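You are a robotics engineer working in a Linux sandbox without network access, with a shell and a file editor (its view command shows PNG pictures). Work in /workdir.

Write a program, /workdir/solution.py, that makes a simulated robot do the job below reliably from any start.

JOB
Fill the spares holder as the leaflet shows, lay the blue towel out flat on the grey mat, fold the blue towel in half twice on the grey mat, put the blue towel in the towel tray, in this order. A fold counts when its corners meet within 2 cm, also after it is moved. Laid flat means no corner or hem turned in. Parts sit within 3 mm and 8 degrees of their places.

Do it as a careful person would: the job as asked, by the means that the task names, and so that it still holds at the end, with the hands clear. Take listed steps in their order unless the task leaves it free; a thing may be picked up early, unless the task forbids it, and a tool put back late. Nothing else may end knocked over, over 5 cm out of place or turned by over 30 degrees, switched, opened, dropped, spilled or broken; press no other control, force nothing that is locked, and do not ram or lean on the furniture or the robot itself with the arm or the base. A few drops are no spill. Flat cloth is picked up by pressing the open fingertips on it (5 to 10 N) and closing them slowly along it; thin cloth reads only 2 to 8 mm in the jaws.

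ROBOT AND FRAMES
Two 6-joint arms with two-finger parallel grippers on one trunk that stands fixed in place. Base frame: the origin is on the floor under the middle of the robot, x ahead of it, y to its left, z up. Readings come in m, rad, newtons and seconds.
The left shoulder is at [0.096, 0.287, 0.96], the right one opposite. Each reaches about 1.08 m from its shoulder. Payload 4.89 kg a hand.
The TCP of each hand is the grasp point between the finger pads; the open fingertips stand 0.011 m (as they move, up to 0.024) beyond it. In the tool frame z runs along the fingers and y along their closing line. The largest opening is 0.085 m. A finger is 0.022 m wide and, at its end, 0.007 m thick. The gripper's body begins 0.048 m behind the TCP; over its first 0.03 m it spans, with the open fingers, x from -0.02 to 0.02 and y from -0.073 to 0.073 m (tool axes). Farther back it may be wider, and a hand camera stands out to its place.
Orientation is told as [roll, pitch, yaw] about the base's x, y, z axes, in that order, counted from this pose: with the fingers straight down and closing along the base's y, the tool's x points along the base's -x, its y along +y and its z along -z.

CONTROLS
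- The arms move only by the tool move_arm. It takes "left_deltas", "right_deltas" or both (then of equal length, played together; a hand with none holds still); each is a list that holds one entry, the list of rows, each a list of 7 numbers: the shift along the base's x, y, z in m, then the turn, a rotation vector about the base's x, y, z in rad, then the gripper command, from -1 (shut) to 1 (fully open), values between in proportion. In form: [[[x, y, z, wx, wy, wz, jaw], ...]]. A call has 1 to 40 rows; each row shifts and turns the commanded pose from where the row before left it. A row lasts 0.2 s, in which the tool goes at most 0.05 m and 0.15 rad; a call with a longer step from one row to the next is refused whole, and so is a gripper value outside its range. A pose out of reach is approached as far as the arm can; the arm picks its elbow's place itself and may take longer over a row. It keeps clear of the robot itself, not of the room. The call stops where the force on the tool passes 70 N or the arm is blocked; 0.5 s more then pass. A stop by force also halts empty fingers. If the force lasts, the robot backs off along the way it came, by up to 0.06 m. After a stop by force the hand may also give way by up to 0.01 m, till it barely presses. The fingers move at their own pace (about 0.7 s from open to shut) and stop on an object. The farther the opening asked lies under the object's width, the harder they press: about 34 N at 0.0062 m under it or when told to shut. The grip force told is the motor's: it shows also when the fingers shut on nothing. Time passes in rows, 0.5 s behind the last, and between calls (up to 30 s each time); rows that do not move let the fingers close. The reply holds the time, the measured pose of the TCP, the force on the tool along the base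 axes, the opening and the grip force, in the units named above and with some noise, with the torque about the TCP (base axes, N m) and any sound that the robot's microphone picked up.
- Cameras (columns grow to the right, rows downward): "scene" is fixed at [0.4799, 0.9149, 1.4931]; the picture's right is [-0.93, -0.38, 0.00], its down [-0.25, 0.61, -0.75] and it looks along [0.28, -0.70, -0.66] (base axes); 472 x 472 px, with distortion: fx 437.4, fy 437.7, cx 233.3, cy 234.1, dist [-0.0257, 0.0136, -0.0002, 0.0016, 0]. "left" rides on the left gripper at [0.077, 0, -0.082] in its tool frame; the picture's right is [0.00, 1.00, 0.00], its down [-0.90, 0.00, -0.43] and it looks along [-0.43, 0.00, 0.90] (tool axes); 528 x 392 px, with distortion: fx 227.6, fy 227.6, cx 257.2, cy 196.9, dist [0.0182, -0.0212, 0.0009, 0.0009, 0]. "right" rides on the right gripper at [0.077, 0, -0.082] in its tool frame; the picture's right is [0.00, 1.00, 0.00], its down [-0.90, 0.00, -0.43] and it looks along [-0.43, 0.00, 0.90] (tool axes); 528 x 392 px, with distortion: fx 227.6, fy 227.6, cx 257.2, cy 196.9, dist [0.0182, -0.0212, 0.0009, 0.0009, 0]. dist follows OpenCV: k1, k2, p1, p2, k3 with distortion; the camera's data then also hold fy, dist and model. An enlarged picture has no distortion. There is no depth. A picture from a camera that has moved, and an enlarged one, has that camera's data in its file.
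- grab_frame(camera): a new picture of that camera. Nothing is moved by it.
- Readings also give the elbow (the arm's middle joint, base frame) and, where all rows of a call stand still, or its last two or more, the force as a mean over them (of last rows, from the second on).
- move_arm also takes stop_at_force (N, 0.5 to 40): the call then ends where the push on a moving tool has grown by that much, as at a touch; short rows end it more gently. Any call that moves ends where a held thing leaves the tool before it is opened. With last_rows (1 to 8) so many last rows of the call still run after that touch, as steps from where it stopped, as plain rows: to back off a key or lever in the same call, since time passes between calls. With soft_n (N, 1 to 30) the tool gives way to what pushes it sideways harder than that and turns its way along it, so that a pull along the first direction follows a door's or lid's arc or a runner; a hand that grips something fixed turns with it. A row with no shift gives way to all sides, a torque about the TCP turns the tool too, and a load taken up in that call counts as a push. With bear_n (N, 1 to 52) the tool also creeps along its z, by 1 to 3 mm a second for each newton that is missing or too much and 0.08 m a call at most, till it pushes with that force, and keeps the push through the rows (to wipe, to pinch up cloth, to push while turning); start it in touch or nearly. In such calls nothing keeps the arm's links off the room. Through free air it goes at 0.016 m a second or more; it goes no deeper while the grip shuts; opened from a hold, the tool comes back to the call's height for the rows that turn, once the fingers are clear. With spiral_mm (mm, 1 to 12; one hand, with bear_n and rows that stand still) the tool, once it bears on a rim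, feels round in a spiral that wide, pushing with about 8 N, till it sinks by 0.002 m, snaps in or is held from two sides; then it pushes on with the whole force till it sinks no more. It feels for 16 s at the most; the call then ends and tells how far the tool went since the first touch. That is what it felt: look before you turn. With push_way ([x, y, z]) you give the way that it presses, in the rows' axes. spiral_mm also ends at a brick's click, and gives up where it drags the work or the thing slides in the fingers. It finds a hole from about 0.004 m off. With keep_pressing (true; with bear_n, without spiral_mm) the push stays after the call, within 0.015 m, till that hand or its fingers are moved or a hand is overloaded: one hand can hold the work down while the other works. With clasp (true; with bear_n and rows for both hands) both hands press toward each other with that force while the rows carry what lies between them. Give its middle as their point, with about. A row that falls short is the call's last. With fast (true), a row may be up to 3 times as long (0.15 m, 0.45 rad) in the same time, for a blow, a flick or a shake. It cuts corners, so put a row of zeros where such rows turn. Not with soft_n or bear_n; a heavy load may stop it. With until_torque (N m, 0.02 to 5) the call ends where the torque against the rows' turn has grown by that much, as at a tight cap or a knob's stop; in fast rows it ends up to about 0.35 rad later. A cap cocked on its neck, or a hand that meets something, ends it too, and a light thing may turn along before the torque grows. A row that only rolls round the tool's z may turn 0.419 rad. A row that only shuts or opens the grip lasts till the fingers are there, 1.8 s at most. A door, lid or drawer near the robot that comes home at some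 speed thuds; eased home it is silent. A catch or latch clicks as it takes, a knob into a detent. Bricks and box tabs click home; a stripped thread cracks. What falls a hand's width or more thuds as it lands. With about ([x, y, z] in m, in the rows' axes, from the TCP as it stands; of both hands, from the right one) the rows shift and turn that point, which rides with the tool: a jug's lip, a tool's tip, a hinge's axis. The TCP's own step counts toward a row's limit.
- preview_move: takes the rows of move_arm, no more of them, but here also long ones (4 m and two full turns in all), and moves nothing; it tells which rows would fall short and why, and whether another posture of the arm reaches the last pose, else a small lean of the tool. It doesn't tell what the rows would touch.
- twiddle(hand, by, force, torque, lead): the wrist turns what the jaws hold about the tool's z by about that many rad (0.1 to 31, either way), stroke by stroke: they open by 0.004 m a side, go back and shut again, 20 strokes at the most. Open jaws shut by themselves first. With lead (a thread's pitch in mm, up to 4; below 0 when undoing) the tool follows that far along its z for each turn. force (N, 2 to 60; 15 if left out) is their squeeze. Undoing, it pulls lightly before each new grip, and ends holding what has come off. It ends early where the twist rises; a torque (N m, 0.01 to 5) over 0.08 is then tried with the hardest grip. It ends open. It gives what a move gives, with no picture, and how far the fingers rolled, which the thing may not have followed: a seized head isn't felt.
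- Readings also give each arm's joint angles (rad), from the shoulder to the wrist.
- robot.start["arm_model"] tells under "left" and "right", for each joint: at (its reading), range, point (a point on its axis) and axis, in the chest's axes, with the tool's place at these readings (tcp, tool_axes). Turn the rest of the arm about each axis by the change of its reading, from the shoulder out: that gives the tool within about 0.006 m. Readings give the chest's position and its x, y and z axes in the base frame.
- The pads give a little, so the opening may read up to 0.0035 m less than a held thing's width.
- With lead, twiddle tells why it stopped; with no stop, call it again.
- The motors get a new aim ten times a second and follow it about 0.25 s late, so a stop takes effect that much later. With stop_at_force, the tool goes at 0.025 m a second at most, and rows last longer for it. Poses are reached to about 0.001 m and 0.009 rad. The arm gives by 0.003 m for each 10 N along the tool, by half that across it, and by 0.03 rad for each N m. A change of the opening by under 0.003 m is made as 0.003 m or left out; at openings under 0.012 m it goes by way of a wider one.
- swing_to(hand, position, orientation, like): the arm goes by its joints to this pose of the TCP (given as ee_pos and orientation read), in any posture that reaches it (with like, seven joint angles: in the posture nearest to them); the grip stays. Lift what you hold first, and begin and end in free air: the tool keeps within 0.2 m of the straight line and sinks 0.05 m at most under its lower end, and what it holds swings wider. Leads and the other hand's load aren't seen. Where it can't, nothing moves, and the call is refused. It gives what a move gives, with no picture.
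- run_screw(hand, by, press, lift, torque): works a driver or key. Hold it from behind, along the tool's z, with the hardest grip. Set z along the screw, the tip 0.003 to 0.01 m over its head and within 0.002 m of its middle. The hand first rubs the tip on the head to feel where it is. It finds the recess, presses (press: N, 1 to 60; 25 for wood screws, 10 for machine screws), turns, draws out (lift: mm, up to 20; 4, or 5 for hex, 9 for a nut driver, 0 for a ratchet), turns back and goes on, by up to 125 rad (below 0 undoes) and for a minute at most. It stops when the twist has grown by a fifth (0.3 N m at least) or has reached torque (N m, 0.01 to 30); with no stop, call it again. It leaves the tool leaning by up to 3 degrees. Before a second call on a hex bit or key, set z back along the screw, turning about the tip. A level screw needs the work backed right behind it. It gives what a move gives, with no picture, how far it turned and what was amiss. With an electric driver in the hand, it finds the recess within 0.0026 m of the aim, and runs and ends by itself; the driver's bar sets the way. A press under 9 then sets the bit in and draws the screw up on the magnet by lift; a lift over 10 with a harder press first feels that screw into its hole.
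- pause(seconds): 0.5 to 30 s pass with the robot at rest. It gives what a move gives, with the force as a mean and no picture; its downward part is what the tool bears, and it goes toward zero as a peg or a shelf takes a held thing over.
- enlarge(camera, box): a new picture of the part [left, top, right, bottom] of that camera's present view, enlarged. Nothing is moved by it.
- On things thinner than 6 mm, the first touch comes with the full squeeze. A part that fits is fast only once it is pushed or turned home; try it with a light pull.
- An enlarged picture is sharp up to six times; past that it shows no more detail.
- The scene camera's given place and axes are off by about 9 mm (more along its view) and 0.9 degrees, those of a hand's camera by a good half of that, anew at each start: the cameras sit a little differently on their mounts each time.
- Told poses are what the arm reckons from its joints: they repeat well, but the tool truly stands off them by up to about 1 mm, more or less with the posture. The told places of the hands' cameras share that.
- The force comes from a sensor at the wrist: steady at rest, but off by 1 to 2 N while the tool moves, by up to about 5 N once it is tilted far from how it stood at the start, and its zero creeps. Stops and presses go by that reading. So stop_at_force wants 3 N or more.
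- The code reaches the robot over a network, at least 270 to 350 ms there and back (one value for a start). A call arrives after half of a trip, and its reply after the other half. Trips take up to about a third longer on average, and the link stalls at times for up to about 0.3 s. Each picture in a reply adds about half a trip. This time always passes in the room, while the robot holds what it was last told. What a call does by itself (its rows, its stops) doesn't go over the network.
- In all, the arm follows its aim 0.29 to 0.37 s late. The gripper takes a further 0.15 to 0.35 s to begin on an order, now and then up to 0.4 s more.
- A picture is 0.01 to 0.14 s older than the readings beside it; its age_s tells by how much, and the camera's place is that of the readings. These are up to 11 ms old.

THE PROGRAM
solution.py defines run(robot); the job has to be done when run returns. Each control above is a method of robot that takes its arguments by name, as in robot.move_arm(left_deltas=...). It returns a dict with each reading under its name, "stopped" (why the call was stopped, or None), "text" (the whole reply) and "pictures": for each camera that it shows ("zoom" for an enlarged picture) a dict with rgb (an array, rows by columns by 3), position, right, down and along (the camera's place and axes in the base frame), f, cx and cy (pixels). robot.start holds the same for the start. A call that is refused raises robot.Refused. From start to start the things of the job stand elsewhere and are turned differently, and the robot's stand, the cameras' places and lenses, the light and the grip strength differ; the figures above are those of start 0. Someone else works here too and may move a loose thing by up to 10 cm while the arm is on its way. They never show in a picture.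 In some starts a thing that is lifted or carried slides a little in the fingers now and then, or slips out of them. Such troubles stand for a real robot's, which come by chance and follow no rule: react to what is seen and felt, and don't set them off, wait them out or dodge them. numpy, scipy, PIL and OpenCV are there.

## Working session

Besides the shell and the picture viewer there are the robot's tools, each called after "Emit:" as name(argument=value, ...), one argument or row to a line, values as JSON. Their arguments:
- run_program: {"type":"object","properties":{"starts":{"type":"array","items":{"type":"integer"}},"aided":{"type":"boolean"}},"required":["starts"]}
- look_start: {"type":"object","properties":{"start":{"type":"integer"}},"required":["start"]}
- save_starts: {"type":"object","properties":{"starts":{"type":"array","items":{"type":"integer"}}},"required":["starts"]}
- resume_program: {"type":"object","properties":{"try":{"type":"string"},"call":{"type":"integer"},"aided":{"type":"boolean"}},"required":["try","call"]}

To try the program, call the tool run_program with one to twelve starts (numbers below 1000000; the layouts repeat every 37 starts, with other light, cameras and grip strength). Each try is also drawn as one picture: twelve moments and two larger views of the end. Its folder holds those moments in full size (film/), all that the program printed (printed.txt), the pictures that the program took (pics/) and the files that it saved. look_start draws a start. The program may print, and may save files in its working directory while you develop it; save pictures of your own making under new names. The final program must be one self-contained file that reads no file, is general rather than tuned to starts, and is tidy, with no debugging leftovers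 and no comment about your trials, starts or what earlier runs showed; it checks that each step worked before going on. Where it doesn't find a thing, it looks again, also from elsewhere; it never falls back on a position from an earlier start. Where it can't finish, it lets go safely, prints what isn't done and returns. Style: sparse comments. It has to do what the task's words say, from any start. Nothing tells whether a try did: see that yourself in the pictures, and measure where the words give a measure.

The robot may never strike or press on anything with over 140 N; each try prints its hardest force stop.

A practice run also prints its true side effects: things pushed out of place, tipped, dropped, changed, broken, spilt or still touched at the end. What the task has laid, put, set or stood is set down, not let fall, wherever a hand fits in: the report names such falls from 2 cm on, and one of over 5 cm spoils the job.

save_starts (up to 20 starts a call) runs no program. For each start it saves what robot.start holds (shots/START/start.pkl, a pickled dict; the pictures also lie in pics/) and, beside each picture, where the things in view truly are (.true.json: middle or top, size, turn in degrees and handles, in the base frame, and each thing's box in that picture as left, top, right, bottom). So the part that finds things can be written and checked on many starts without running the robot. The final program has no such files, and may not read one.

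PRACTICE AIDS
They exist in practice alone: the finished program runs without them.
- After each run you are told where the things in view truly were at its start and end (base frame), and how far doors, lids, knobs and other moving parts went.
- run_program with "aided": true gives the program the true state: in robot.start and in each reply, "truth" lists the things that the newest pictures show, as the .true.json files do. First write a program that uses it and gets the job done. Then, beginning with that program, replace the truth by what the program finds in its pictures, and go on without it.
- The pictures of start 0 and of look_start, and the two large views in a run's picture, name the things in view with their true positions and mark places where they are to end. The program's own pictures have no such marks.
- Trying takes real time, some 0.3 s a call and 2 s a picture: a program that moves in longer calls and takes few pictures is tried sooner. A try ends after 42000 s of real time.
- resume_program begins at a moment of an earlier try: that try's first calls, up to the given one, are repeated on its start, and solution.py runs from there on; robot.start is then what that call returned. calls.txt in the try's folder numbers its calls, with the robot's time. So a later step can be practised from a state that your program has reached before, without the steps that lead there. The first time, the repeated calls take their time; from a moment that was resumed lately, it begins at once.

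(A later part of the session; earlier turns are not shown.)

```bash
cd /workdir && mkdir -p /tmp/m && cp -r src src_v11 && wc -l src/* && cat src/90_main.py && cat src/50_fold.py
```

```text
  307 src/10_core.py
  172 src/20_sight.py
  463 src/30_parts.py
  566 src/40_cloth.py
  179 src/50_fold.py
   13 src/90_main.py
   45 src/base0.py
  105 src/dev.py
 1850 total


def run(robot):
    arms, undone = Arms(robot), STEPS
    try:
        bench = Bench(arms)
        HolderWork(arms, bench).fill()
        undone = STEPS[1:]
        undone = Folding(arms, bench).fold_and_stow()
    except (Trouble, robot.Refused) as trouble:
        print(f"Stopping, because {trouble}.")
    arms.withdraw()
    print(f"Not done: {'; '.join(undone)}." if undone else "The job is done.")


ASLANT = -np.pi / 4
TWO_LAYERS = 0.00205


class Folding(Spreading):
    """Folds the flat towel twice and brings it to the tray."""

    def scoop(self, edge, into, yaw, depth):
        """The right hand sweeps a folded edge up from the mat, with all its layers."""
        for _ in range(2):
            self.gather({"right": (edge, into, yaw)}, depth, depth + 0.015, 0.11)
            if "right" in self.holding:
                return
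        raise Trouble("the towel's folded edge would not be picked up")

    def first_fold(self, shape, overhang=0.02, inset=0.022):
        """Lift the towel by its middle line, so that the halves fall together, and lay it down aslant.

        Its nearest corner then stands out over the table's edge, where both layers can be taken at once.
        """
        arms, corners = self.arms, shape.named(shape.hem_crossings())
        ends = {h: (corners["near", h] + corners["far", h]) / 2 for h in HANDS}
        line = unit(ends["left"] - ends["right"])
        grips = {h: (xy + line * (line @ (shape.nearest(xy) - xy) - SIDE[h] * inset), bearing(-SIDE[h] * line)) for h, xy in ends.items()}
        arms.move({h: arms.tips(h, xy, self.mat_z + 0.12, yaw) for h, (xy, yaw) in grips.items()})
        self.pinch(grips)
        span = distance(grips["left"][0], grips["right"][0]) + 0.004
        drop = TOWEL[int(span + 2 * inset < 0.298)] / 2 - 0.015
        way = heading(ASLANT)
        middle = across(way) * (span / 2 + inset - 0.002) + way * drop
        middle = np.array([self.bench.edge - overhang + middle[0], self.mat[1] - 0.015 + (drop - 0.015) / 2 * way[1]])
        goals = {h: middle + SIDE[h] * across(way) * span / 2 for h in HANDS}
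        run, high = drop + 0.055, self.mat_z + drop + 0.02
        self.carry({**{h: arms.tips(h, xy + SIDE[h] * line * 0.002, high) for h, (xy, _) in grips.items()}, "step": 0.025},
                   *({h: arms.tips(h, middle - part * run * way + SIDE[h] * across(heading(part * ASLANT)) * span / 2, high, part * ASLANT - SIDE[h] * np.pi / 2)
                      for h in HANDS} for part in (0.33, 0.67, 1)))
        self.note("stage", "hung")
        self.lay(goals, way, run, drop, low=0.006)
        self.note("stage", "laid")

        def at(on, height):
            return {**{h: arms.tips(h, xy + on * way, self.mat_z + height, width=PINCH) for h, xy in goals.items()}, "step": 0.012}

        arms.move({h + "_width": PINCH for h in HANDS})
        self.holding.clear()
        arms.move(at(0.008, 0.016), at(0.04, 0.014), {**at(0.04, 0.004), "rows": 3}, {**at(0.04, 0.07), "step": 0.035})

    def second_fold(self, shape, strict, depth=0.028):
        """The left hand takes the overhanging corners and the right hand the crease, and they swing that end over."""
        arms = self.arms
        corner, target = shape.tip(np.array([-1.0, 0])), shape.tip(np.array([0, 1.0]))
        target = np.mean(self.layer_ends(target, (0, 1))[0] or [target], 0)
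        crossings = shape.hem_crossings()
        near, far = crossings[np.argmin(crossings[:, 1])], crossings[np.argmax(crossings[:, 0])]
        line, way = unit(far - near), unit(near - corner)
        self.note("overhang", (self.bench.edge - corner[0]) * 1000, np.degrees(bearing(line)), np.degrees(bearing(way)))
        arms.move({h: self.bench.aside(h) for h in HANDS})
        self.clamp({"left": corner[1]})
        if strict and arms.width("left") < TWO_LAYERS:
            raise Trouble("only one layer is in the left hand")
        held = fingertips(arms.aim["left"])[:2]
        crease, yaw = near - 0.02 * way, bearing(way) + np.pi
        arms.move({"right": arms.tips("right", crease + 0.05 * way, self.mat_z + 0.12, yaw)})
        self.scoop(crease, across(way), yaw, depth)
        inset = distance(held, corner)
        goals = {"left": target + inset * unit(unit(far - target) + unit(corner - target)) + 0.004 * way,
                 "right": far - 0.015 * unit(far - target) + (0.006 - depth) * line}
        self.swing_over(goals, line, depth, inset)
        self.pat(target - [0, 0.017])

    def swing_over(self, goals, line, depth, inset):
        arms = self.arms
        starts = {h: fingertips(arms.aim[h])[:2] for h in HANDS}
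        poses = (((1.0, -0.25), -1.3), ((0.6, -0.55), -0.8), ((0.3, -0.7), -0.4), ((0, -0.8), 0), ((0, -0.8), 0), ((0, -0.8), 0))
        arc = ((0.15, 0.04), (0.35, 0.08), (0.55, 0.085), (0.8, 0.035), (0.92, 0.008), (1, 0))
        for_each = []
        for (part, height), (lean, yaw) in zip(arc, poses):
            xy = {h: starts[h] + part * (goals[h] - starts[h]) for h in HANDS}
            for_each.append({"left": arms.tips("left", xy["left"], self.mat_z + 0.007 + max(height, 0.02), yaw, np.array(lean)),
                             "right": arms.tips("right", xy["right"], self.mat_z + 0.011 + height), "step": 0.02})
        self.carry(*for_each)
        self.note("stage", "swung")
        self.wipe_out({"right": line}, depth, self.mat_z + 0.008)
        arms.move({"right": shifted(arms.aim["right"], (0, -0.15), 0.05)}, {"right": self.bench.aside("right")})
        self.note("stage", "right off")
        opened = shifted(arms.aim["left"], (0, -0.005), 0.005)
        arms.move({"left": opened, "left_width": 0.014, "rows": 5}, {"left": shifted(opened, (0, inset + 0.014), -0.008), "step": 0.008},
                  {"left": shifted(opened, (-0.02, inset + 0.016), 0.1)})
        self.holding.clear()
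        self.note("stage", "fold2")

    def pat(self, xy):
        arms, pat = self.arms, self.touching("left", xy, self.mat_z + 0.008, 0.0, 0.014)
        arms.move({"left": raised(pat, 0.09)}, {"left": raised(pat, 0.025)}, {"left": pat, "step": 0.007})
        arms.move({"left": pat, "rows": 8}, bear_n=6)
        arms.move({"left": raised(pat, 0.02), "step": 0.007}, {"left": raised(pat, 0.1)})

    def find_tray(self):
        grid = Grid(self.mat + [0.12, -0.38], np.array([0.26, 0.3]), 0.002)
        for offset in ((-0.02, -0.33), (0.02, -0.42), (-0.08, -0.25)):
            view = self.look_from("right", offset, 0.3)
            middle, score = find_rectangle([view], grid, self.table_z + TRAY_RIM, TRAY)
            self.note("tray", middle, score)
            if score > 0.4:
                self.tray = middle
                return
        raise Trouble("the tray was not found")

    def to_tray(self, shape, depth=0.04):
        """Draw the folded towel by its closed corner over the rim, so that it keeps its shape."""
        arms, closed = self.arms, shape.tip(np.array([0, -1.0]))
        into = shape.inward(closed, 0.08)
        diagonal = shape.tip(np.array([0, 1.0])) - closed
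        way = -heading(bearing(diagonal) - ASLANT)
        closed, into, yaw = self.look_at_tips({"right": (closed, into, bearing(into) - np.pi / 2)})["right"]
        self.scoop(closed, into, yaw, depth)
        start, goal = closed + into * depth, self.tray + way * (np.hypot(*TOWEL) / 4 - 0.002 - depth)
        bend, yaw = goal - 0.2 * way, arms.aim["right"][3]
        path = ((start + 0.06 * unit(bend - start), 0.05, 0.3), (bend, 0.075, 0.8), (goal - 0.12 * way, 0.065, 1), (goal - 0.03 * way, 0.03, 1), (goal, 0.02, 1))
        self.carry(*({"right": arms.tips("right", xy, self.table_z + height, yaw - part * ASLANT), "step": 0.025} for xy, height, part in path))
        self.wipe_out({"right": way}, depth - 0.008, self.table_z + 0.013)

    def layer_ends(self, tip, out, back=0.01, height=0.12):
        """The outermost two of the layers' corners at a tip that points this way, and the line of sight to them."""
        arms, hand = self.arms, "left" if tip[1] > 0.12 else "right"
        p = arms.tips(hand, tip + [CAMERA_PLACE[0] - back, 0], self.mat_z + height, 0.0)
        arms.move({hand: p, hand + "_width": FULL_OPEN, OTHER[hand]: self.bench.aside(OTHER[hand])})
        ends = self.close_up(hand, tip, *(heading(bearing(out) + turn) for turn in (-0.45, 0.45)), within=0.04, pixels=90)
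        return ends, unit(p[:3] + axes_of(p) @ CAMERA_PLACE - [*tip, self.mat_z])

    def corner_gap(self, tip, out):
        """How far apart the layers' corners stand, seen from above and aslant."""
        gaps = [np.linalg.norm(np.cross(np.append(ends[0] - ends[1], 0), sight)) if ends else np.inf
                for ends, sight in (self.layer_ends(tip, out), self.layer_ends(tip, out, 0.16, 0.07))]
        self.note("gap", np.round(np.array(gaps) * 1000), "@", tip, out)
        return max(gaps)

    def check_fold(self, shape, folds, outs, strict):
        """Whether the corners meet that point these ways; a towel of the wrong size never passes."""
        sizes = [np.sort(np.divide(TOWEL, halves)) for halves in (((1, 2), (2, 1)) if folds == 1 else ((2, 2),))]
        excess = min((shape.size() - size for size in sizes), key=lambda e: np.abs(e).max())
        self.note("box", shape.size() * 1000, shape.share)
        if excess.min() < -0.02 or excess.max() > 0.035 or abs(shape.share * 2 ** folds - 1.04) > 0.15:
            raise Trouble("the towel is out of its folds")
        tidy = excess.min() > -0.008 and excess.max() < 0.025 and shape.share * 2 ** folds < 1.074
        tidy = tidy and all(self.corner_gap(shape.tip(out), out) < 0.017 for out in map(unit, outs))
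        if strict and not tidy:
            raise Trouble("the towel's corners don't meet")
        return tidy

    def fold_and_stow(self, tries=4):
        """Returns the steps that are left undone."""
        for tries_left in reversed(range(tries)):
            shape = self.lay_flat()
            if shape is None:
                return STEPS[1:]
            try:
                self.first_fold(shape)
                shape = self.survey(x=-0.22)
                self.note("result", "fold1", [shape.tip(np.array(w)) for w in ([-1., 0], [0, 1.])])
                self.check_fold(shape, 1, ((-1, 0), (0, 1)), tries_left)
                self.second_fold(shape, tries_left)
                self.find_tray()
                shape = self.survey(y=0.0)
                self.note("result", "fold2", [shape.tip(np.array([0, 1.]))])
                self.check_fold(shape, 2, ((0, 1),), tries_left)
                self.to_tray(shape)
                self.find_tray()
                shape = self.survey(x=-0.02, y=-0.33)
                self.note("result", "tray", [self.tray])
                self.note("centre", (shape.middle - self.tray) * 1000, np.abs(shape.outline - self.tray).max(0) * 1000)
                if (np.abs(shape.outline - self.tray) > TRAY / 2 + 0.006).any():
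                    raise Trouble("the towel is not wholly in the tray")
                return [] if self.check_fold(shape, 2, ((-1, 1),), tries_left) else STEPS[2:3]
            except Trouble as trouble:
                self.recover(trouble)
        return STEPS[2:]
```

```bash
cd /workdir && cat src/40_cloth.py
```

```text
TOWEL = (0.275, 0.313)
FIRM, HELD = 0.0012, 0.0002
PINCH = 0.036
OVERHANG = 0.017


def blueness(rgb):
    f = cv2.GaussianBlur(rgb.astype(np.float32), (0, 0), 0.7)
    return (f[..., 2] - 0.5 * (f[..., 0] + f[..., 1])) / (f.mean(-1) + 12)


class Shape:
    """The towel's outline on the table."""

    def __init__(self, image, grid):
        self.image, self.grid = image, grid
        blue = blueness(image)
        strong = cv2.morphologyEx((blue > 0.3).astype(np.uint8), cv2.MORPH_OPEN, np.ones((5, 5)))
        labels, count = ndimage.label(strong)
        if not count:
            raise Trouble("no towel in view")
        core = labels == 1 + np.argmax(np.bincount(labels.ravel())[1:])
        rim = ndimage.binary_dilation(core, iterations=6)
        around = ndimage.binary_dilation(rim, iterations=6) & ~rim
        level = 0.55 * np.median(blue[around]) + 0.45 * np.median(blue[core])
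        mask = ((blue > level) & rim | core).astype(np.uint8)
        contour = max(cv2.findContours(mask, cv2.RETR_EXTERNAL, cv2.CHAIN_APPROX_NONE)[0], key=cv2.contourArea)
        self.mask = cv2.drawContours(np.zeros_like(mask), [contour], -1, 1, -1)
        self.outline = grid.place(contour[:, 0])
        self.share = self.mask.sum() * grid.cell ** 2 / np.prod(TOWEL)
        self.middle = grid.place(np.array(ndimage.center_of_mass(self.mask))[::-1])

    def tip(self, way, near=None, within=0.04):
        points = self.outline
        if near is not None:
            points = points[np.linalg.norm(points - near, axis=1) < within]
        return points[points @ way > (points @ way).max() - 0.0008].mean(0)

    def nearest(self, point):
        return self.outline[np.argmin(np.linalg.norm(self.outline - point, axis=1))]

    def inward(self, point, radius=0.045):
        cells = self.grid.place(np.argwhere(self.mask)[:, ::-1])
        return unit(cells[np.linalg.norm(cells - point, axis=1) < radius].mean(0) - point)

    def hems(self):
        """Straight stretches of the outline, each as (start, end), the cloth lying on its left."""
        points = self.outline
        if cv2.contourArea(points.astype(np.float32), True) < 0:
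            points = points[::-1]
        nodes = cv2.approxPolyDP(points.astype(np.float32), 0.007, True)[:, 0].astype(float)
        return list(zip(nodes, np.roll(nodes, -1, 0)))

    def corners(self):
        """Square corners with straight sides: (place, way inward)."""
        found = []
        hems = self.hems()
        for (a, b), (_, c) in zip(hems, hems[1:] + hems[:1]):
            bend = wrap(bearing(c - b) - bearing(b - a))
            if abs(bend - np.pi / 2) < 0.4 and min(distance(a, b), distance(b, c)) > 0.035:
                way = unit(unit(a - b) + unit(c - b))
                found.append((self.tip(-way, b, 0.02), way))
        return found

    def size(self):
        return np.sort(cv2.minAreaRect(self.outline.astype(np.float32) * 1000)[1]) / 1000

    def quad(self):
        """The outline's tips toward the corners of the rectangle round it, anticlockwise."""
        box = cv2.boxPoints(cv2.minAreaRect(self.outline.astype(np.float32) * 1000)) / 1000
        box = box[np.argsort([bearing(b - box.mean(0)) for b in box])]
        ways = [unit(unit(box[k] - box[k - 1]) + unit(box[k] - box[(k + 1) % 4])) for k in range(4)]
        return np.array([self.tip(way) for way in ways])

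    def named(self, quad=None):
        """The four tips by (near or far, hand)."""
        quad = self.quad() if quad is None else quad
        first = np.argmax(quad @ [1, 1])
        keys = (("far", "left"), ("near", "left"), ("near", "right"), ("far", "right"))
        return dict(zip(keys, np.roll(quad, -first, 0)))

    def hem_crossings(self):
        """Where the hems would meet at each tip of the quad."""
        quad, crossings = self.quad(), []
        for k, tip in enumerate(quad):
            normals, offsets = [], []
            for way in (unit(quad[k - 1] - tip), unit(quad[(k + 1) % 4] - tip)):
                along, aside = np.array([way, across(way)]) @ (self.outline - tip).T
                points = np.vstack([tip, tip + 0.1 * way, self.outline[(abs(along - 0.075) < 0.05) & (abs(aside) < 0.04)]])
                line = cv2.fitLine(np.float32(points * 1000), cv2.DIST_L1, 0, 0.01, 0.01).ravel()
                normals.append(across(line))
                offsets.append(across(line) @ line[2:] / 1000)
            crossings.append(np.linalg.lstsq(normals, offsets, rcond=None)[0])
        return np.array(crossings)

    def shortfalls(self):
        """By how much the worst side and the worst tip fall short of a flat towel's."""
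        ideal = self.hem_crossings()
        sides = np.linalg.norm(ideal - np.roll(ideal, 1, 0), axis=1)
        wanted = np.tile(TOWEL if sides[::2].sum() < sides[1::2].sum() else TOWEL[::-1], 2)
        return (wanted - sides).max(), max((tip - p) @ unit(ideal.mean(0) - p) for tip, p in zip(self.quad(), ideal))

    def is_flat(self, slack=0.0):
        side, tip = self.shortfalls()
        return self.share > 0.97 and side < 0.011 + slack / 2 and tip < 0.012 + slack


class TowelWork:
    """Ways of looking at the towel and of handling it."""

    def __init__(self, arms, bench):
        self.arms, self.bench = arms, bench
        self.mat, self.mat_z, self.table_z = bench.mat, bench.mat_z, bench.table_z
        self.grid = Grid(self.mat + [0.02, -0.17], np.array([0.29, 0.5]), 0.001)
        self.lane = float(np.clip(-0.3 * self.mat[1] - 0.005, -0.02, 0.01))
        self.holding, self.tray, self.openings = set(), None, 0

    def note(self, *a):
        pass

    def touching(self, hand, xy, z, yaw, width, lean=(0.0, 0.0)):
        """Fingertips at xy and z, leaning only so that both fingers stay level."""
        way = heading(yaw) * np.sign(heading(yaw) @ self.arms.outward(hand, xy))
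        p = self.arms.tips(hand, xy, z, yaw, lean, width, way)
        if np.hypot(*p[4:]) > 0.75:
            raise Trouble(f"the {hand} hand can't reach the towel")
        return p

    def level_yaw(self, hand, xy, yaw, width):
        """The yaw next to the wanted one at which the hand can touch down at xy."""
        radial = bearing(self.arms.outward(hand, xy))
        for turn in (0, 0.25, 0.5, 0.8, 1.6):
            tried = yaw + np.clip(wrap(radial - yaw, np.pi), -turn, turn)
            try:
                if np.hypot(*self.touching(hand, xy, self.mat_z, tried, width)[4:]) < 0.62:
                    break
            except Trouble:
                pass
        return tried

    def look_from(self, hand, offset, lean=0.25):
        arms, other = self.arms, OTHER[hand]
        leg = {hand: arms.tips(hand, self.mat + offset, self.table_z + 0.32, 0, (lean, 0)), hand + "_width": FULL_OPEN}
        if other not in self.holding:
            leg[other] = self.bench.aside(other)
        arms.move(leg)
        return arms.look(hand)

    def survey(self, hand="right", y=-0.1, x=-0.14):
        """Look at the towel from above with an empty hand."""
        for offset in ((x, y), (-0.16, -0.35 * (hand == "right")), (-0.16, 0.1)):
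            try:
                shape = Shape(self.look_from(hand, offset).plan(self.grid, self.mat_z + 0.002), self.grid)
            except Trouble:
                continue
            if shape.share > 0.1:
                self.note("survey", shape)
                return shape
        raise Trouble("the towel was not found")

    def close_up(self, hand, xy, *ways, within=0.028, pixels=130):
        """The cloth's tips toward these ways, near a place under the hand; or None."""
        grid = Grid(xy, 0.06, 0.0005)
        view = self.arms.look_at(hand, np.append(xy, self.mat_z), pixels)
        with contextlib.suppress(Trouble):
            shape = Shape(view.plan(grid, self.bench.floor(xy) + 0.002), grid)
            if distance(shape.nearest(xy), xy) < within:
                return [shape.tip(way, xy, within) for way in ways]
        return None

    def look_at_tips(self, edges):
        """Hover over tips of the cloth, each given with its way inward and a yaw, and find them exactly."""
        arms = self.arms
        arms.move({**{h: arms.tips(h, tip + 0.01 * into, self.mat_z + 0.11, yaw) for h, (tip, into, yaw) in edges.items()},
                   **{h + "_width": 0.07 for h in edges}})
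        found = {}
        for h, (tip, into, yaw) in edges.items():
            exact = self.close_up(h, tip, -into)
            if not exact or abs((exact[0] - tip) @ into) > 0.02:
                raise Trouble("the towel is no longer where it lay")
            self.note("tip", h, exact[0], (exact[0] - tip) * 1000)
            found[h] = (exact[0], into, yaw)
        return found

    def close_on(self, spots, width, creep):
        """Press the open fingertips down and close them; the hand moves by creep as they do."""
        arms = self.arms
        arms.move({**{h: arms.above(h, p, 0.05) for h, p in spots.items()}, **{h + "_width": width for h in spots}, "rows": 2})
        beside_mat = any(abs(fingertips(p)[1] - self.mat[1]) > MAT / 2 for p in spots.values())
        arms.move({h: shifted(p, -0.003 * p[4:], 0.003) for h, p in spots.items()}, **({"stop_at_force": 6} if beside_mat else {}))
        arms.move({**{h: arms.aim[h] for h in spots}, "rows": 5}, bear_n=6)
        most = {h: shifted(arms.aim[h], creep[h] * (width - 0.013) / 2) for h in spots}
        shut = {h: shifted(most[h], creep[h] * 0.005) for h in spots}
        arms.move({**most, **{h + "_width": 0.013 for h in spots}, "gently": True, "rows": 4},
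                  {**shut, **{h + "_width": 0.0 for h in spots}}, bear_n=6)
        arms.move({**{h: raised(arms.aim[h], 0.018) for h in spots}, "step": 0.009})
        self.holding |= {h for h in spots if arms.width(h) >= FIRM}
        self.note("grip", width, [(h, arms.width(h), round(float(np.hypot(*spots[h][4:])), 2)) for h in spots])

    def pinch(self, grips):
        """Pinch up a ridge at each place, along its yaw."""
        for width in (PINCH + 0.006, PINCH + 0.016):
            spots = {h: self.touching(h, xy, self.mat_z, yaw, width) for h, (xy, yaw) in grips.items() if h not in self.holding}
            if spots:
                self.close_on(spots, width, {h: np.zeros(2) for h in spots})
        if set(grips) - self.holding:
            raise Trouble("the towel would not be pinched")

    def gather(self, edges, depth, width, tilt=0.0):
        """One finger holds the cloth down at this depth from its edge; the other sweeps toward it.

        edges gives each hand the edge's point, the way inward and the yaw.
        """
        spots, creep = {}, {}
        for h, (edge, into, yaw) in edges.items():
            yaw = self.level_yaw(h, edge, yaw, width)
            creep[h] = across(heading(yaw)) * np.sign(across(heading(yaw)) @ into)
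            middle = edge + into * depth - creep[h] * width / 2
            spots[h] = self.touching(h, middle, float(self.bench.floor(edge)), yaw, width, creep[h] * tilt)
        self.close_on(spots, width, creep)

    def nip(self, edges):
        """Pinch up a ridge just inside each tip, which spares the tip."""
        for width in (PINCH - 0.004, PINCH + 0.006, PINCH + 0.015):
            wanted = {h: edge for h, edge in edges.items() if h not in self.holding}
            if wanted:
                self.gather(self.look_at_tips(wanted), width + 0.012, width)
        if set(edges) - self.holding:
            raise Trouble("a tip of the towel would not be picked up")

    def take_tip(self, hand, tip, into):
        radial = bearing(self.arms.outward(hand, tip))
        self.nip({hand: (tip, into, radial + np.clip(wrap(bearing(into) + SIDE[hand] * np.pi / 2 - radial), -2.7, 2.7))})

    def carry(self, *legs):
        stopped = self.arms.move(*legs)
        lost = {h for h in self.holding if self.arms.width(h) < HELD}
        self.holding -= lost
        if lost or stopped:
            raise Trouble(f"the towel slipped from the {lost.pop()} hand" if lost else stopped)

    def let_go(self, *hands):
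        arms = self.arms
        arms.move({h + "_width": 0.035 for h in hands})
        back = {h: arms.aim[h] - np.append(0.03 * axes_of(arms.aim[h])[:, 2], [0, 0, 0]) for h in hands}
        arms.move(back, {h: arms.above(h, p, 0.06) for h, p in back.items()})
        self.holding -= set(hands)

    def spread(self, ways, width=PINCH):
        """Press down and open, which draws the pinched ridge flat; each hand moves its way as it opens."""
        arms = self.arms
        spots = {h: fingertips(arms.aim[h])[:2] - 0.008 * way for h, way in ways.items()}
        arms.move({**{h: self.touching(h, xy, self.bench.floor(xy) + 0.004, arms.aim[h][3], 0.0) for h, xy in spots.items()}, "step": 0.007})
        arms.move({**{h: arms.aim[h] for h in ways}, "rows": 6}, bear_n=6)

        def opened(w, more=0.0):
            sink = tip_length(w) - tip_length(0)
            return {**{h: shifted(arms.aim[h], way * (w / 2 + more), sink) for h, way in ways.items()}, **{h + "_width": w for h in ways}}

        arms.move(opened(0.013), {**opened(width + 0.005), "gently": True, "rows": 5}, {**opened(width + 0.005, 0.008), "rows": 3}, bear_n=6)
        arms.move({**{h: raised(arms.aim[h], 0.015) for h in ways}, "step": 0.008}, {h: arms.above(h, arms.aim[h], 0.08) for h in ways})
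        self.holding -= set(ways)

    def wipe_out(self, ways, depth, z):
        """Open, tip the held edge outward with the inner finger and pat it down on height z."""
        arms = self.arms
        ends = {h: fingertips(arms.aim[h])[:2] + way * (depth + 0.004) for h, way in ways.items()}

        def at(dz):
            return {h: arms.tips(h, ends[h], z + dz, lean=arms.aim[h][4:], width=0.016) for h in ways}

        arms.move({h + "_width": 0.016 for h in ways})
        arms.move({**at(0.005), "step": 0.012}, {**at(0), "rows": 2}, {**at(0.07), "step": 0.035})
        self.holding -= set(ways)

    def drag(self, strokes):
        """Press the closed fingertips on the cloth and slide it from one place to another."""
        arms = self.arms
        spots = {}
        for h, (start, end) in strokes.items():
            lean = max((arms.tips(h, xy, self.mat_z)[4:] for xy in (start, end)), key=np.linalg.norm)
            spots[h] = arms.tips(h, start, self.bench.floor(start) + 0.004, 0.0, lean)
        arms.move({**{h: arms.above(h, p, 0.04) for h, p in spots.items()}, **{h + "_width": 0.0 for h in spots}, "rows": 4}, spots)
        arms.move({**spots, "rows": 7}, {**{h: shifted(spots[h], b - a) for h, (a, b) in strokes.items()}, "step": 0.007}, bear_n=5.5)
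        arms.move({h: arms.above(h, arms.aim[h], 0.06) for h in spots})

    def iron(self, hand, end, way, length=0.072):
        """One finger holds the cloth down while the other strokes it this way, up to the given end."""
        arms, width = self.arms, hand + "_width"
        yaw = self.level_yaw(hand, end, wrap(bearing(way) + SIDE[hand] * np.pi / 2), length)
        way = across(heading(yaw)) * np.sign(across(heading(yaw)) @ way)
< truncated lines 294-306 >
...le_z + 0.002 + dz, -SIDE[hand] * (np.pi / 2 + toe_in), lean * heading(-SIDE[hand] * toe_in))
            axes = axes_of(p)
            p[1:3] -= axes[1:, 2] * tip_length(0)
            p[0] -= back + axes[0, 2] * tip_length(width) + abs(axes[0, 0]) * 0.011 - abs(axes[0, 1]) * width / 2
            return p

        leans = {h: next((k for k in np.arange(1.45, 1, -0.02) if arms.spare_bend(h, level(h, k, 0.04, 0.056)) > 0.05), 1.0) for h in places}

        def at(back, width, dz=0.0):
            return {**{h: level(h, k, back, width, dz) for h, k in leans.items()}, **{h + "_width": width for h in places}}

        self.carry(at(0.04, 0.056, 0.1), at(0.04, 0.056), {**at(0.004, 0.056), "step": 0.013})
        if arms.move({**at(0.005, 0.013), "gently": True, "rows": 7}):
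            arms.move({**at(0.005, 0.013), "rows": 2})
        felt = arms.move({**at(-0.006, 0.013), "step": 0.001}, stop_at_force=3)
        beyond = min(arms.aim[h][0] - at(0, 0.013)[h][0] for h in places)
        arms.move({**at(0.002 - beyond, 0.013), "rows": 2}, {h + "_width": 0.0 for h in places})
        self.note("grip", "clamp", bool(felt), beyond, [(h, arms.width(h), round(float(leans[h]), 2)) for h in places])
        self.bench.edge += beyond if felt else 0
        self.holding |= {h for h in places if arms.width(h) > HELD}
        if set(places) - self.holding:
            raise Trouble("the overhanging corners would not be picked up")

    def set_down(self):
        """Whatever the hands may still hold aloft is drawn out on the mat; then they let go."""
        arms = self.arms
        shut = {h: fingertips(arms.aim[h]) for h in HANDS if arms.opening[h] < 0.012}
        for h in set(HANDS) - set(shut):
            arms.move({h: arms.above(h, arms.aim[h], 0.07)}, {h: self.bench.aside(h)})
        if any(tips[2] > self.mat_z + 0.05 for tips in shut.values()):
            shift = self.mat + [0.03, -0.02] - np.mean(list(shut.values()), 0)[:2]
            high = {h: max(tips[2], self.mat_z + 0.08) for h, tips in shut.items()}
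            arms.move({h: arms.tips(h, tips[:2], high[h]) for h, tips in shut.items()},
                      {h: arms.tips(h, tips[:2] + shift, high[h]) for h, tips in shut.items()},
                      {h: arms.tips(h, tips[:2] + shift - [0.15, 0], self.mat_z + 0.018) for h, tips in shut.items()})
        if shut:
            self.let_go(*shut)

    def recover(self, trouble):
        print(f"Starting over, because {trouble}.")
        self.note("trouble", str(trouble))
        try:
            self.set_down()
        except Trouble:
            self.let_go(*HANDS)

    def diagonals(self, corners, end):
        other = "near" if end == "far" else "far"
        return {h: unit(unit(corners[other, h] - corners[end, h]) + unit(corners[end, OTHER[h]] - corners[end, h])) for h in HANDS}

    def lay(self, goals, way, run, drop, leans=None, low=0.022):
        """Glide the hanging towel this way onto the mat, its lower hem trailing, till the fingertips are at their goals."""
        def at(back, height, step=0.03):
            return {**{h: self.arms.tips(h, xy - way * back, self.mat_z + height, lean=leans[h] if leans else (0, 0)) for h, xy in goals.items()}, "step": step}

        self.carry(at(run, drop + 0.02), {**at(run, drop + 0.02), "rows": 3}, at(run - 0.07, drop - 0.035, 0.02),
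                   at(0.04, low + 0.018), at(0, low, 0.015))


class Spreading(TowelWork):
    """Lays the towel out flat on the mat."""

    def trail(self):
        """Let the towel hang from the right hand and draw it out along the table."""
        arms, top = self.arms, 0.455
        here = arms.aim["right"][:2]

        def at(x, y, height):
            return {"right": arms.tips("right", self.mat + [x, y], self.table_z + height, 0.0), "step": 0.04}

        self.carry({"right": arms.tips("right", ((here[0] + self.mat[0] - 0.09) / 2, here[1]), self.table_z + 0.28)},
                   at(-0.08, -0.1, top), at(-0.05, 0.08, top), {**at(-0.05, 0.08, top), "rows": 3}, at(-0.05, 0.0, top - 0.06),
                   at(-0.07, -0.18, 0.24), at(-0.1, -0.38, 0.05), at(-0.1, -0.42, 0.012))

    def span(self):
        return distance(*(fingertips(self.arms.aim[h])[:2] for h in HANDS))

    def pair(self, middle, height, span, yaws):
        """Both hands side by side at this span round a middle, which is told from the mat's."""
        lean = np.clip(4 * (0.18 - span), 0, 0.3)
        return {h: self.arms.tips(h, self.mat + middle + [0, SIDE[h] * span / 2], self.mat_z + height, yaw, np.array([0, -SIDE[h] * lean]))
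                for h, yaw in zip(HANDS, yaws)}

    def hang(self, middle, height, span, most, wanted, yaws=(0, 0), step=0.008):
        """Lift the towel and draw the hands apart until it pulls with the wanted force; returns their span."""
        arms = self.arms

        def pull_at(span):
            poses = self.pair(middle, height, span, yaws)
            self.carry(poses, {**poses, "rows": 2})
            return (arms.force("right")[1] - arms.force("left")[1]) / 2

        self.carry({h: arms.above(h, arms.aim[h], 0.1) for h in HANDS}, self.pair(middle, height, min(span, self.span()), yaws))
        slack = pull_at(span)
        while span < most:
            span += step
            pull = pull_at(span) - slack
            if pull > 0.8:
                span += (wanted - pull) / 500
                break
        self.note("span", span, pull)
        return span

    def comb(self, span, yaws, depth, low):
        """Lower the hanging towel in front of the table and draw it over the edge, which combs its lower hem out."""
        end = np.array([depth - MAT / 2 + 0.022 - low / 2, self.lane])
        run = self.mat[0] + end[0] - self.bench.edge + 0.055
        path = ((1, 1.15, 0.04), (1, 0.58, 0.04), (0.8, 0.35, 0.02), (0.43, 0.15, 0.02), (0.17, 0.06, 0.02), (0, 0, 0.02))
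        self.carry(*({**self.pair(end - [run * back, 0], low + depth * height, span, yaws), "step": step} for back, height, step in path))

    def awkwardness(self, hand, xy):
        """How far a place lies beyond easy reach, toward the table's edge or toward the holder."""
        return max(0, distance(xy, self.arms.root[hand][:2]) - 0.97, self.bench.edge + 0.005 - xy[0], xy[1] - self.mat[1] - 0.17)

    def near_tray(self, shape):
        return self.tray is not None and (np.abs(shape.outline - self.tray) < TRAY / 2).all(1).any()

    def out_of_tray(self, shape):
        """Pinch the towel well away from the tray's rim and draw it out onto the table."""
        cells = shape.grid.place(np.argwhere(shape.mask)[:, ::-1])
        from_hem = ndimage.distance_transform_edt(shape.mask)[shape.mask > 0] * shape.grid.cell
        from_rim = np.abs((np.abs(cells - self.tray) - TRAY / 2).max(1))
        xy = cells[np.argmax(np.minimum(from_hem, 0.03) + np.minimum(from_rim, 0.06) - 0.1 * cells[:, 0])]
        self.pinch({"right": (xy, 0.0)})
        self.trail()
        self.spread({"right": np.array([0, -1.0])})

    def open_out(self, shape):
        """From a heap to nearly flat: find a corner, then the diagonal, then take the top layer's corner."""
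        arms = self.arms
        self.openings += 1
        tips = [tip for tip, _ in shape.corners() if not self.awkwardness("right", tip)] or shape.outline
        tip = max(tips, key=lambda p: distance(p, shape.middle) - 3 * self.awkwardness("right", p))
        for least in (0.335, 0.32, 0.31, 0.3):
            arms.move({"left": self.bench.aside("left")})
            self.take_tip("right", tip, shape.inward(tip))
            self.trail()
            shape = self.survey("left", 0.0)
            held = fingertips(arms.aim["right"])[:2]
            tip = shape.outline[np.argmax(np.linalg.norm(shape.outline - held, axis=1))]
            length = distance(tip, held)
            self.note("length", length)
            if length > least:
                break
            self.spread({"right": np.array([0, -1.0])})
        else:
            raise Trouble("no corner of the towel was found")
        self.take_tip("left", tip, shape.inward(tip))
        span = self.hang((-0.1, -0.02), 0.24, min(length - 0.06, 0.315), 0.385, 0.6)
        self.lay({h: self.mat + [0.06, SIDE[h] * span / 2 - 0.02] for h in HANDS}, np.array([1.0, 0]), 0.23, 0.21)
        self.spread({"left": np.array([0, 1.0])})
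        self.take_peak(self.survey("left", 0.05))
        yaws = (-np.pi / 4, -3 * np.pi / 4)
        span = np.clip(self.span() - 0.012, 0.18, 0.22)
        self.note("apart", self.span())
        self.comb(self.hang((-0.1, self.lane), 0.35, span, 0.3, 1.0, yaws), yaws, 0.27, 0.012)
        self.wipe_out({h: unit([1, SIDE[h]]) for h in HANDS}, 0.026, self.mat_z + 0.002)

    def take_peak(self, shape):
        """The towel lies doubled along its diagonal: pinch where its two free corners overlap, which takes the upper one."""
        nearest = shape.outline[:, 0].min()
        band = shape.outline[shape.outline[:, 0] < nearest + 0.03, 1]
        overlap = np.array([max(nearest - 0.03 + np.ptp(band) / 2, nearest - 0.004), (band.min() + band.max()) / 2])
        self.pinch_behind(overlap)
        if self.openings > 1 and self.arms.width("left") > 0.00265:
            self.note("doubled")
            self.spread({"left": np.array([-1.0, 0])})
            self.pinch_behind(overlap + [0.034, 0])

    def pinch_behind(self, edge):
        for width, least in ((PINCH + 0.006, 0.002), (PINCH + 0.016, FIRM)):
            self.holding.discard("left")
            self.gather({"left": (edge, np.array([1.0, 0]), -np.pi / 2)}, width + 0.016, width, 0.04)
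            if self.arms.width("left") >= least:
                return
        raise Trouble("the top layer would not be pinched")

    def slide_to_edge(self, shape):
        """Slide the towel till its near corners overhang the table's edge; returns their y."""
        for least in (0.013, 0.007, 0.006, 0.002):
            tips, corners = shape.named(), shape.named(shape.hem_crossings())
            near = {h: tips["near", h] for h in HANDS}
            overhangs = [self.bench.edge - shape.tip(np.array([-1.0, 0]), xy, 0.035)[0] for xy in near.values()]
            self.note("overhang", [round(v * 1000) for v in overhangs])
            if min(overhangs) > least:
                return {h: xy[1] + np.clip(corners["near", h][1] - xy[1], -0.008, 0.008) for h, xy in near.items()}
            if least > 0.002:
                hem = near["left"] - near["right"]
                inward, half = -across(unit(hem)), np.linalg.norm(hem) / 2
                self.drag({h: (xy + 0.052 * inward - SIDE[h] * 0.025 * unit(hem),
                               np.array([self.bench.edge - OVERHANG + 0.046, self.mat[1] + self.lane + SIDE[h] * (half - 0.023)])) for h, xy in near.items()})
                shape = self.survey(x=-0.22)
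        raise Trouble("the towel would not slide to the table's edge")

    def turn_over(self, shape, low=0.04):
        """Take the near corners by their faces, comb the far hem out and lay the towel on its other side."""
        arms = self.arms
        self.clamp({h: y - SIDE[h] * 0.018 for h, y in self.slide_to_edge(shape).items()}, 0.2)
        yaws = (-np.pi / 2, np.pi / 2)
        self.carry({h: arms.tips(h, fingertips(arms.aim[h])[:2] + [0.01, 0], self.mat_z + 0.035, yaw, (0.3, 0)) for h, yaw in zip(HANDS, yaws)})
        span = self.hang((self.bench.edge - self.mat[0], self.lane), 0.35, self.span() - 0.004, 0.3, 1.0, yaws, 0.005)
        self.comb(span, yaws, TOWEL[int(span < 0.268)] - OVERHANG + 0.004, low)
        arms.move({h + "_width": 0.014 for h in HANDS})
        self.holding.clear()
        ends = {h: fingertips(arms.aim[h])[:2] + [0.02 + low / 2, 0] for h in HANDS}
        arms.move({**{h: arms.tips(h, ends[h], self.mat_z + 0.6 * low) for h in HANDS}, "step": 0.01}, {h: arms.tips(h, ends[h], self.mat_z + 0.1) for h in HANDS})

    def lies_flat(self, shape, slack):
        """A far corner that curls up looks flat from the robot's side, so those are also seen from above."""
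        if not shape.is_flat(slack) or np.abs(shape.outline - self.mat).max() > MAT / 2 + 0.002:
            return False
        arms, corners = self.arms, shape.named(shape.hem_crossings())
        arms.move({**{h: arms.tips(h, corners["far", h], self.mat_z + 0.12, -SIDE[h] * np.pi / 2) for h in HANDS}, **{h + "_width": 0.07 for h in HANDS}})
        for h, way in self.diagonals(corners, "far").items():
            tip = self.close_up(h, corners["far", h], -way, within=0.04)
            self.note("far", h, tip and (tip[0] - corners["far", h]) @ way * 1000)
            if not tip or (tip[0] - corners["far", h]) @ way > 0.014 + slack:
                return False
        return True

    def smooth_corners(self, shape, end):
        """Iron out the corners at this end that fall short; returns the towel's shape after that."""
        tips, corners = shape.named(), shape.named(shape.hem_crossings())
        depth = TOWEL[int(distance(corners["near", "left"], corners["near", "right"]) < np.mean(TOWEL))]
        for h in HANDS:
            corners["far", h] = corners["near", h] + depth * unit(corners["far", h] - corners["near", h])
        ways = {h: -way for h, way in self.diagonals(corners, end).items()
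                if (tips[end, h] - corners[end, h]) @ way > 0.008 and np.abs(corners[end, h] - self.mat).max() < MAT / 2 + 0.015}
        for h, way in ways.items():
            with contextlib.suppress(Trouble):
                self.iron(h, corners[end, h], way)
            self.note("ironed", end, h)
        return self.survey() if ways else shape

    def lay_flat(self):
        """Returns the towel's shape once it lies flat on the mat."""
        turns = 0
        for _ in range(18):
            try:
                shape, slack = self.survey(), np.clip(0.002 * (turns - 2), 0, 0.006)
                if turns and self.lies_flat(shape, slack):
                    return shape
                corners = shape.named(shape.hem_crossings())
                hem = corners["near", "left"] - corners["near", "right"]
                if self.near_tray(shape):
                    self.out_of_tray(shape)
                elif shape.share < (0.6 if turns < 3 else 0.88) or turns > 7 or np.linalg.norm(hem) < 0.19 or abs(hem[0]) > 0.6 * hem[1]:
                    turns = 0
                    self.open_out(shape)
                else:
                    smoothed = self.smooth_corners(shape, "near")
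                    if turns > 1 and shape.share > 0.88:
                        smoothed = self.smooth_corners(smoothed, "far")
                    if turns and smoothed is not shape and self.lies_flat(smoothed, slack):
                        return smoothed
                    turns += 1
                    self.turn_over(smoothed)
                    self.note("turned")
            except Trouble as trouble:
                self.recover(trouble)
        return None
```

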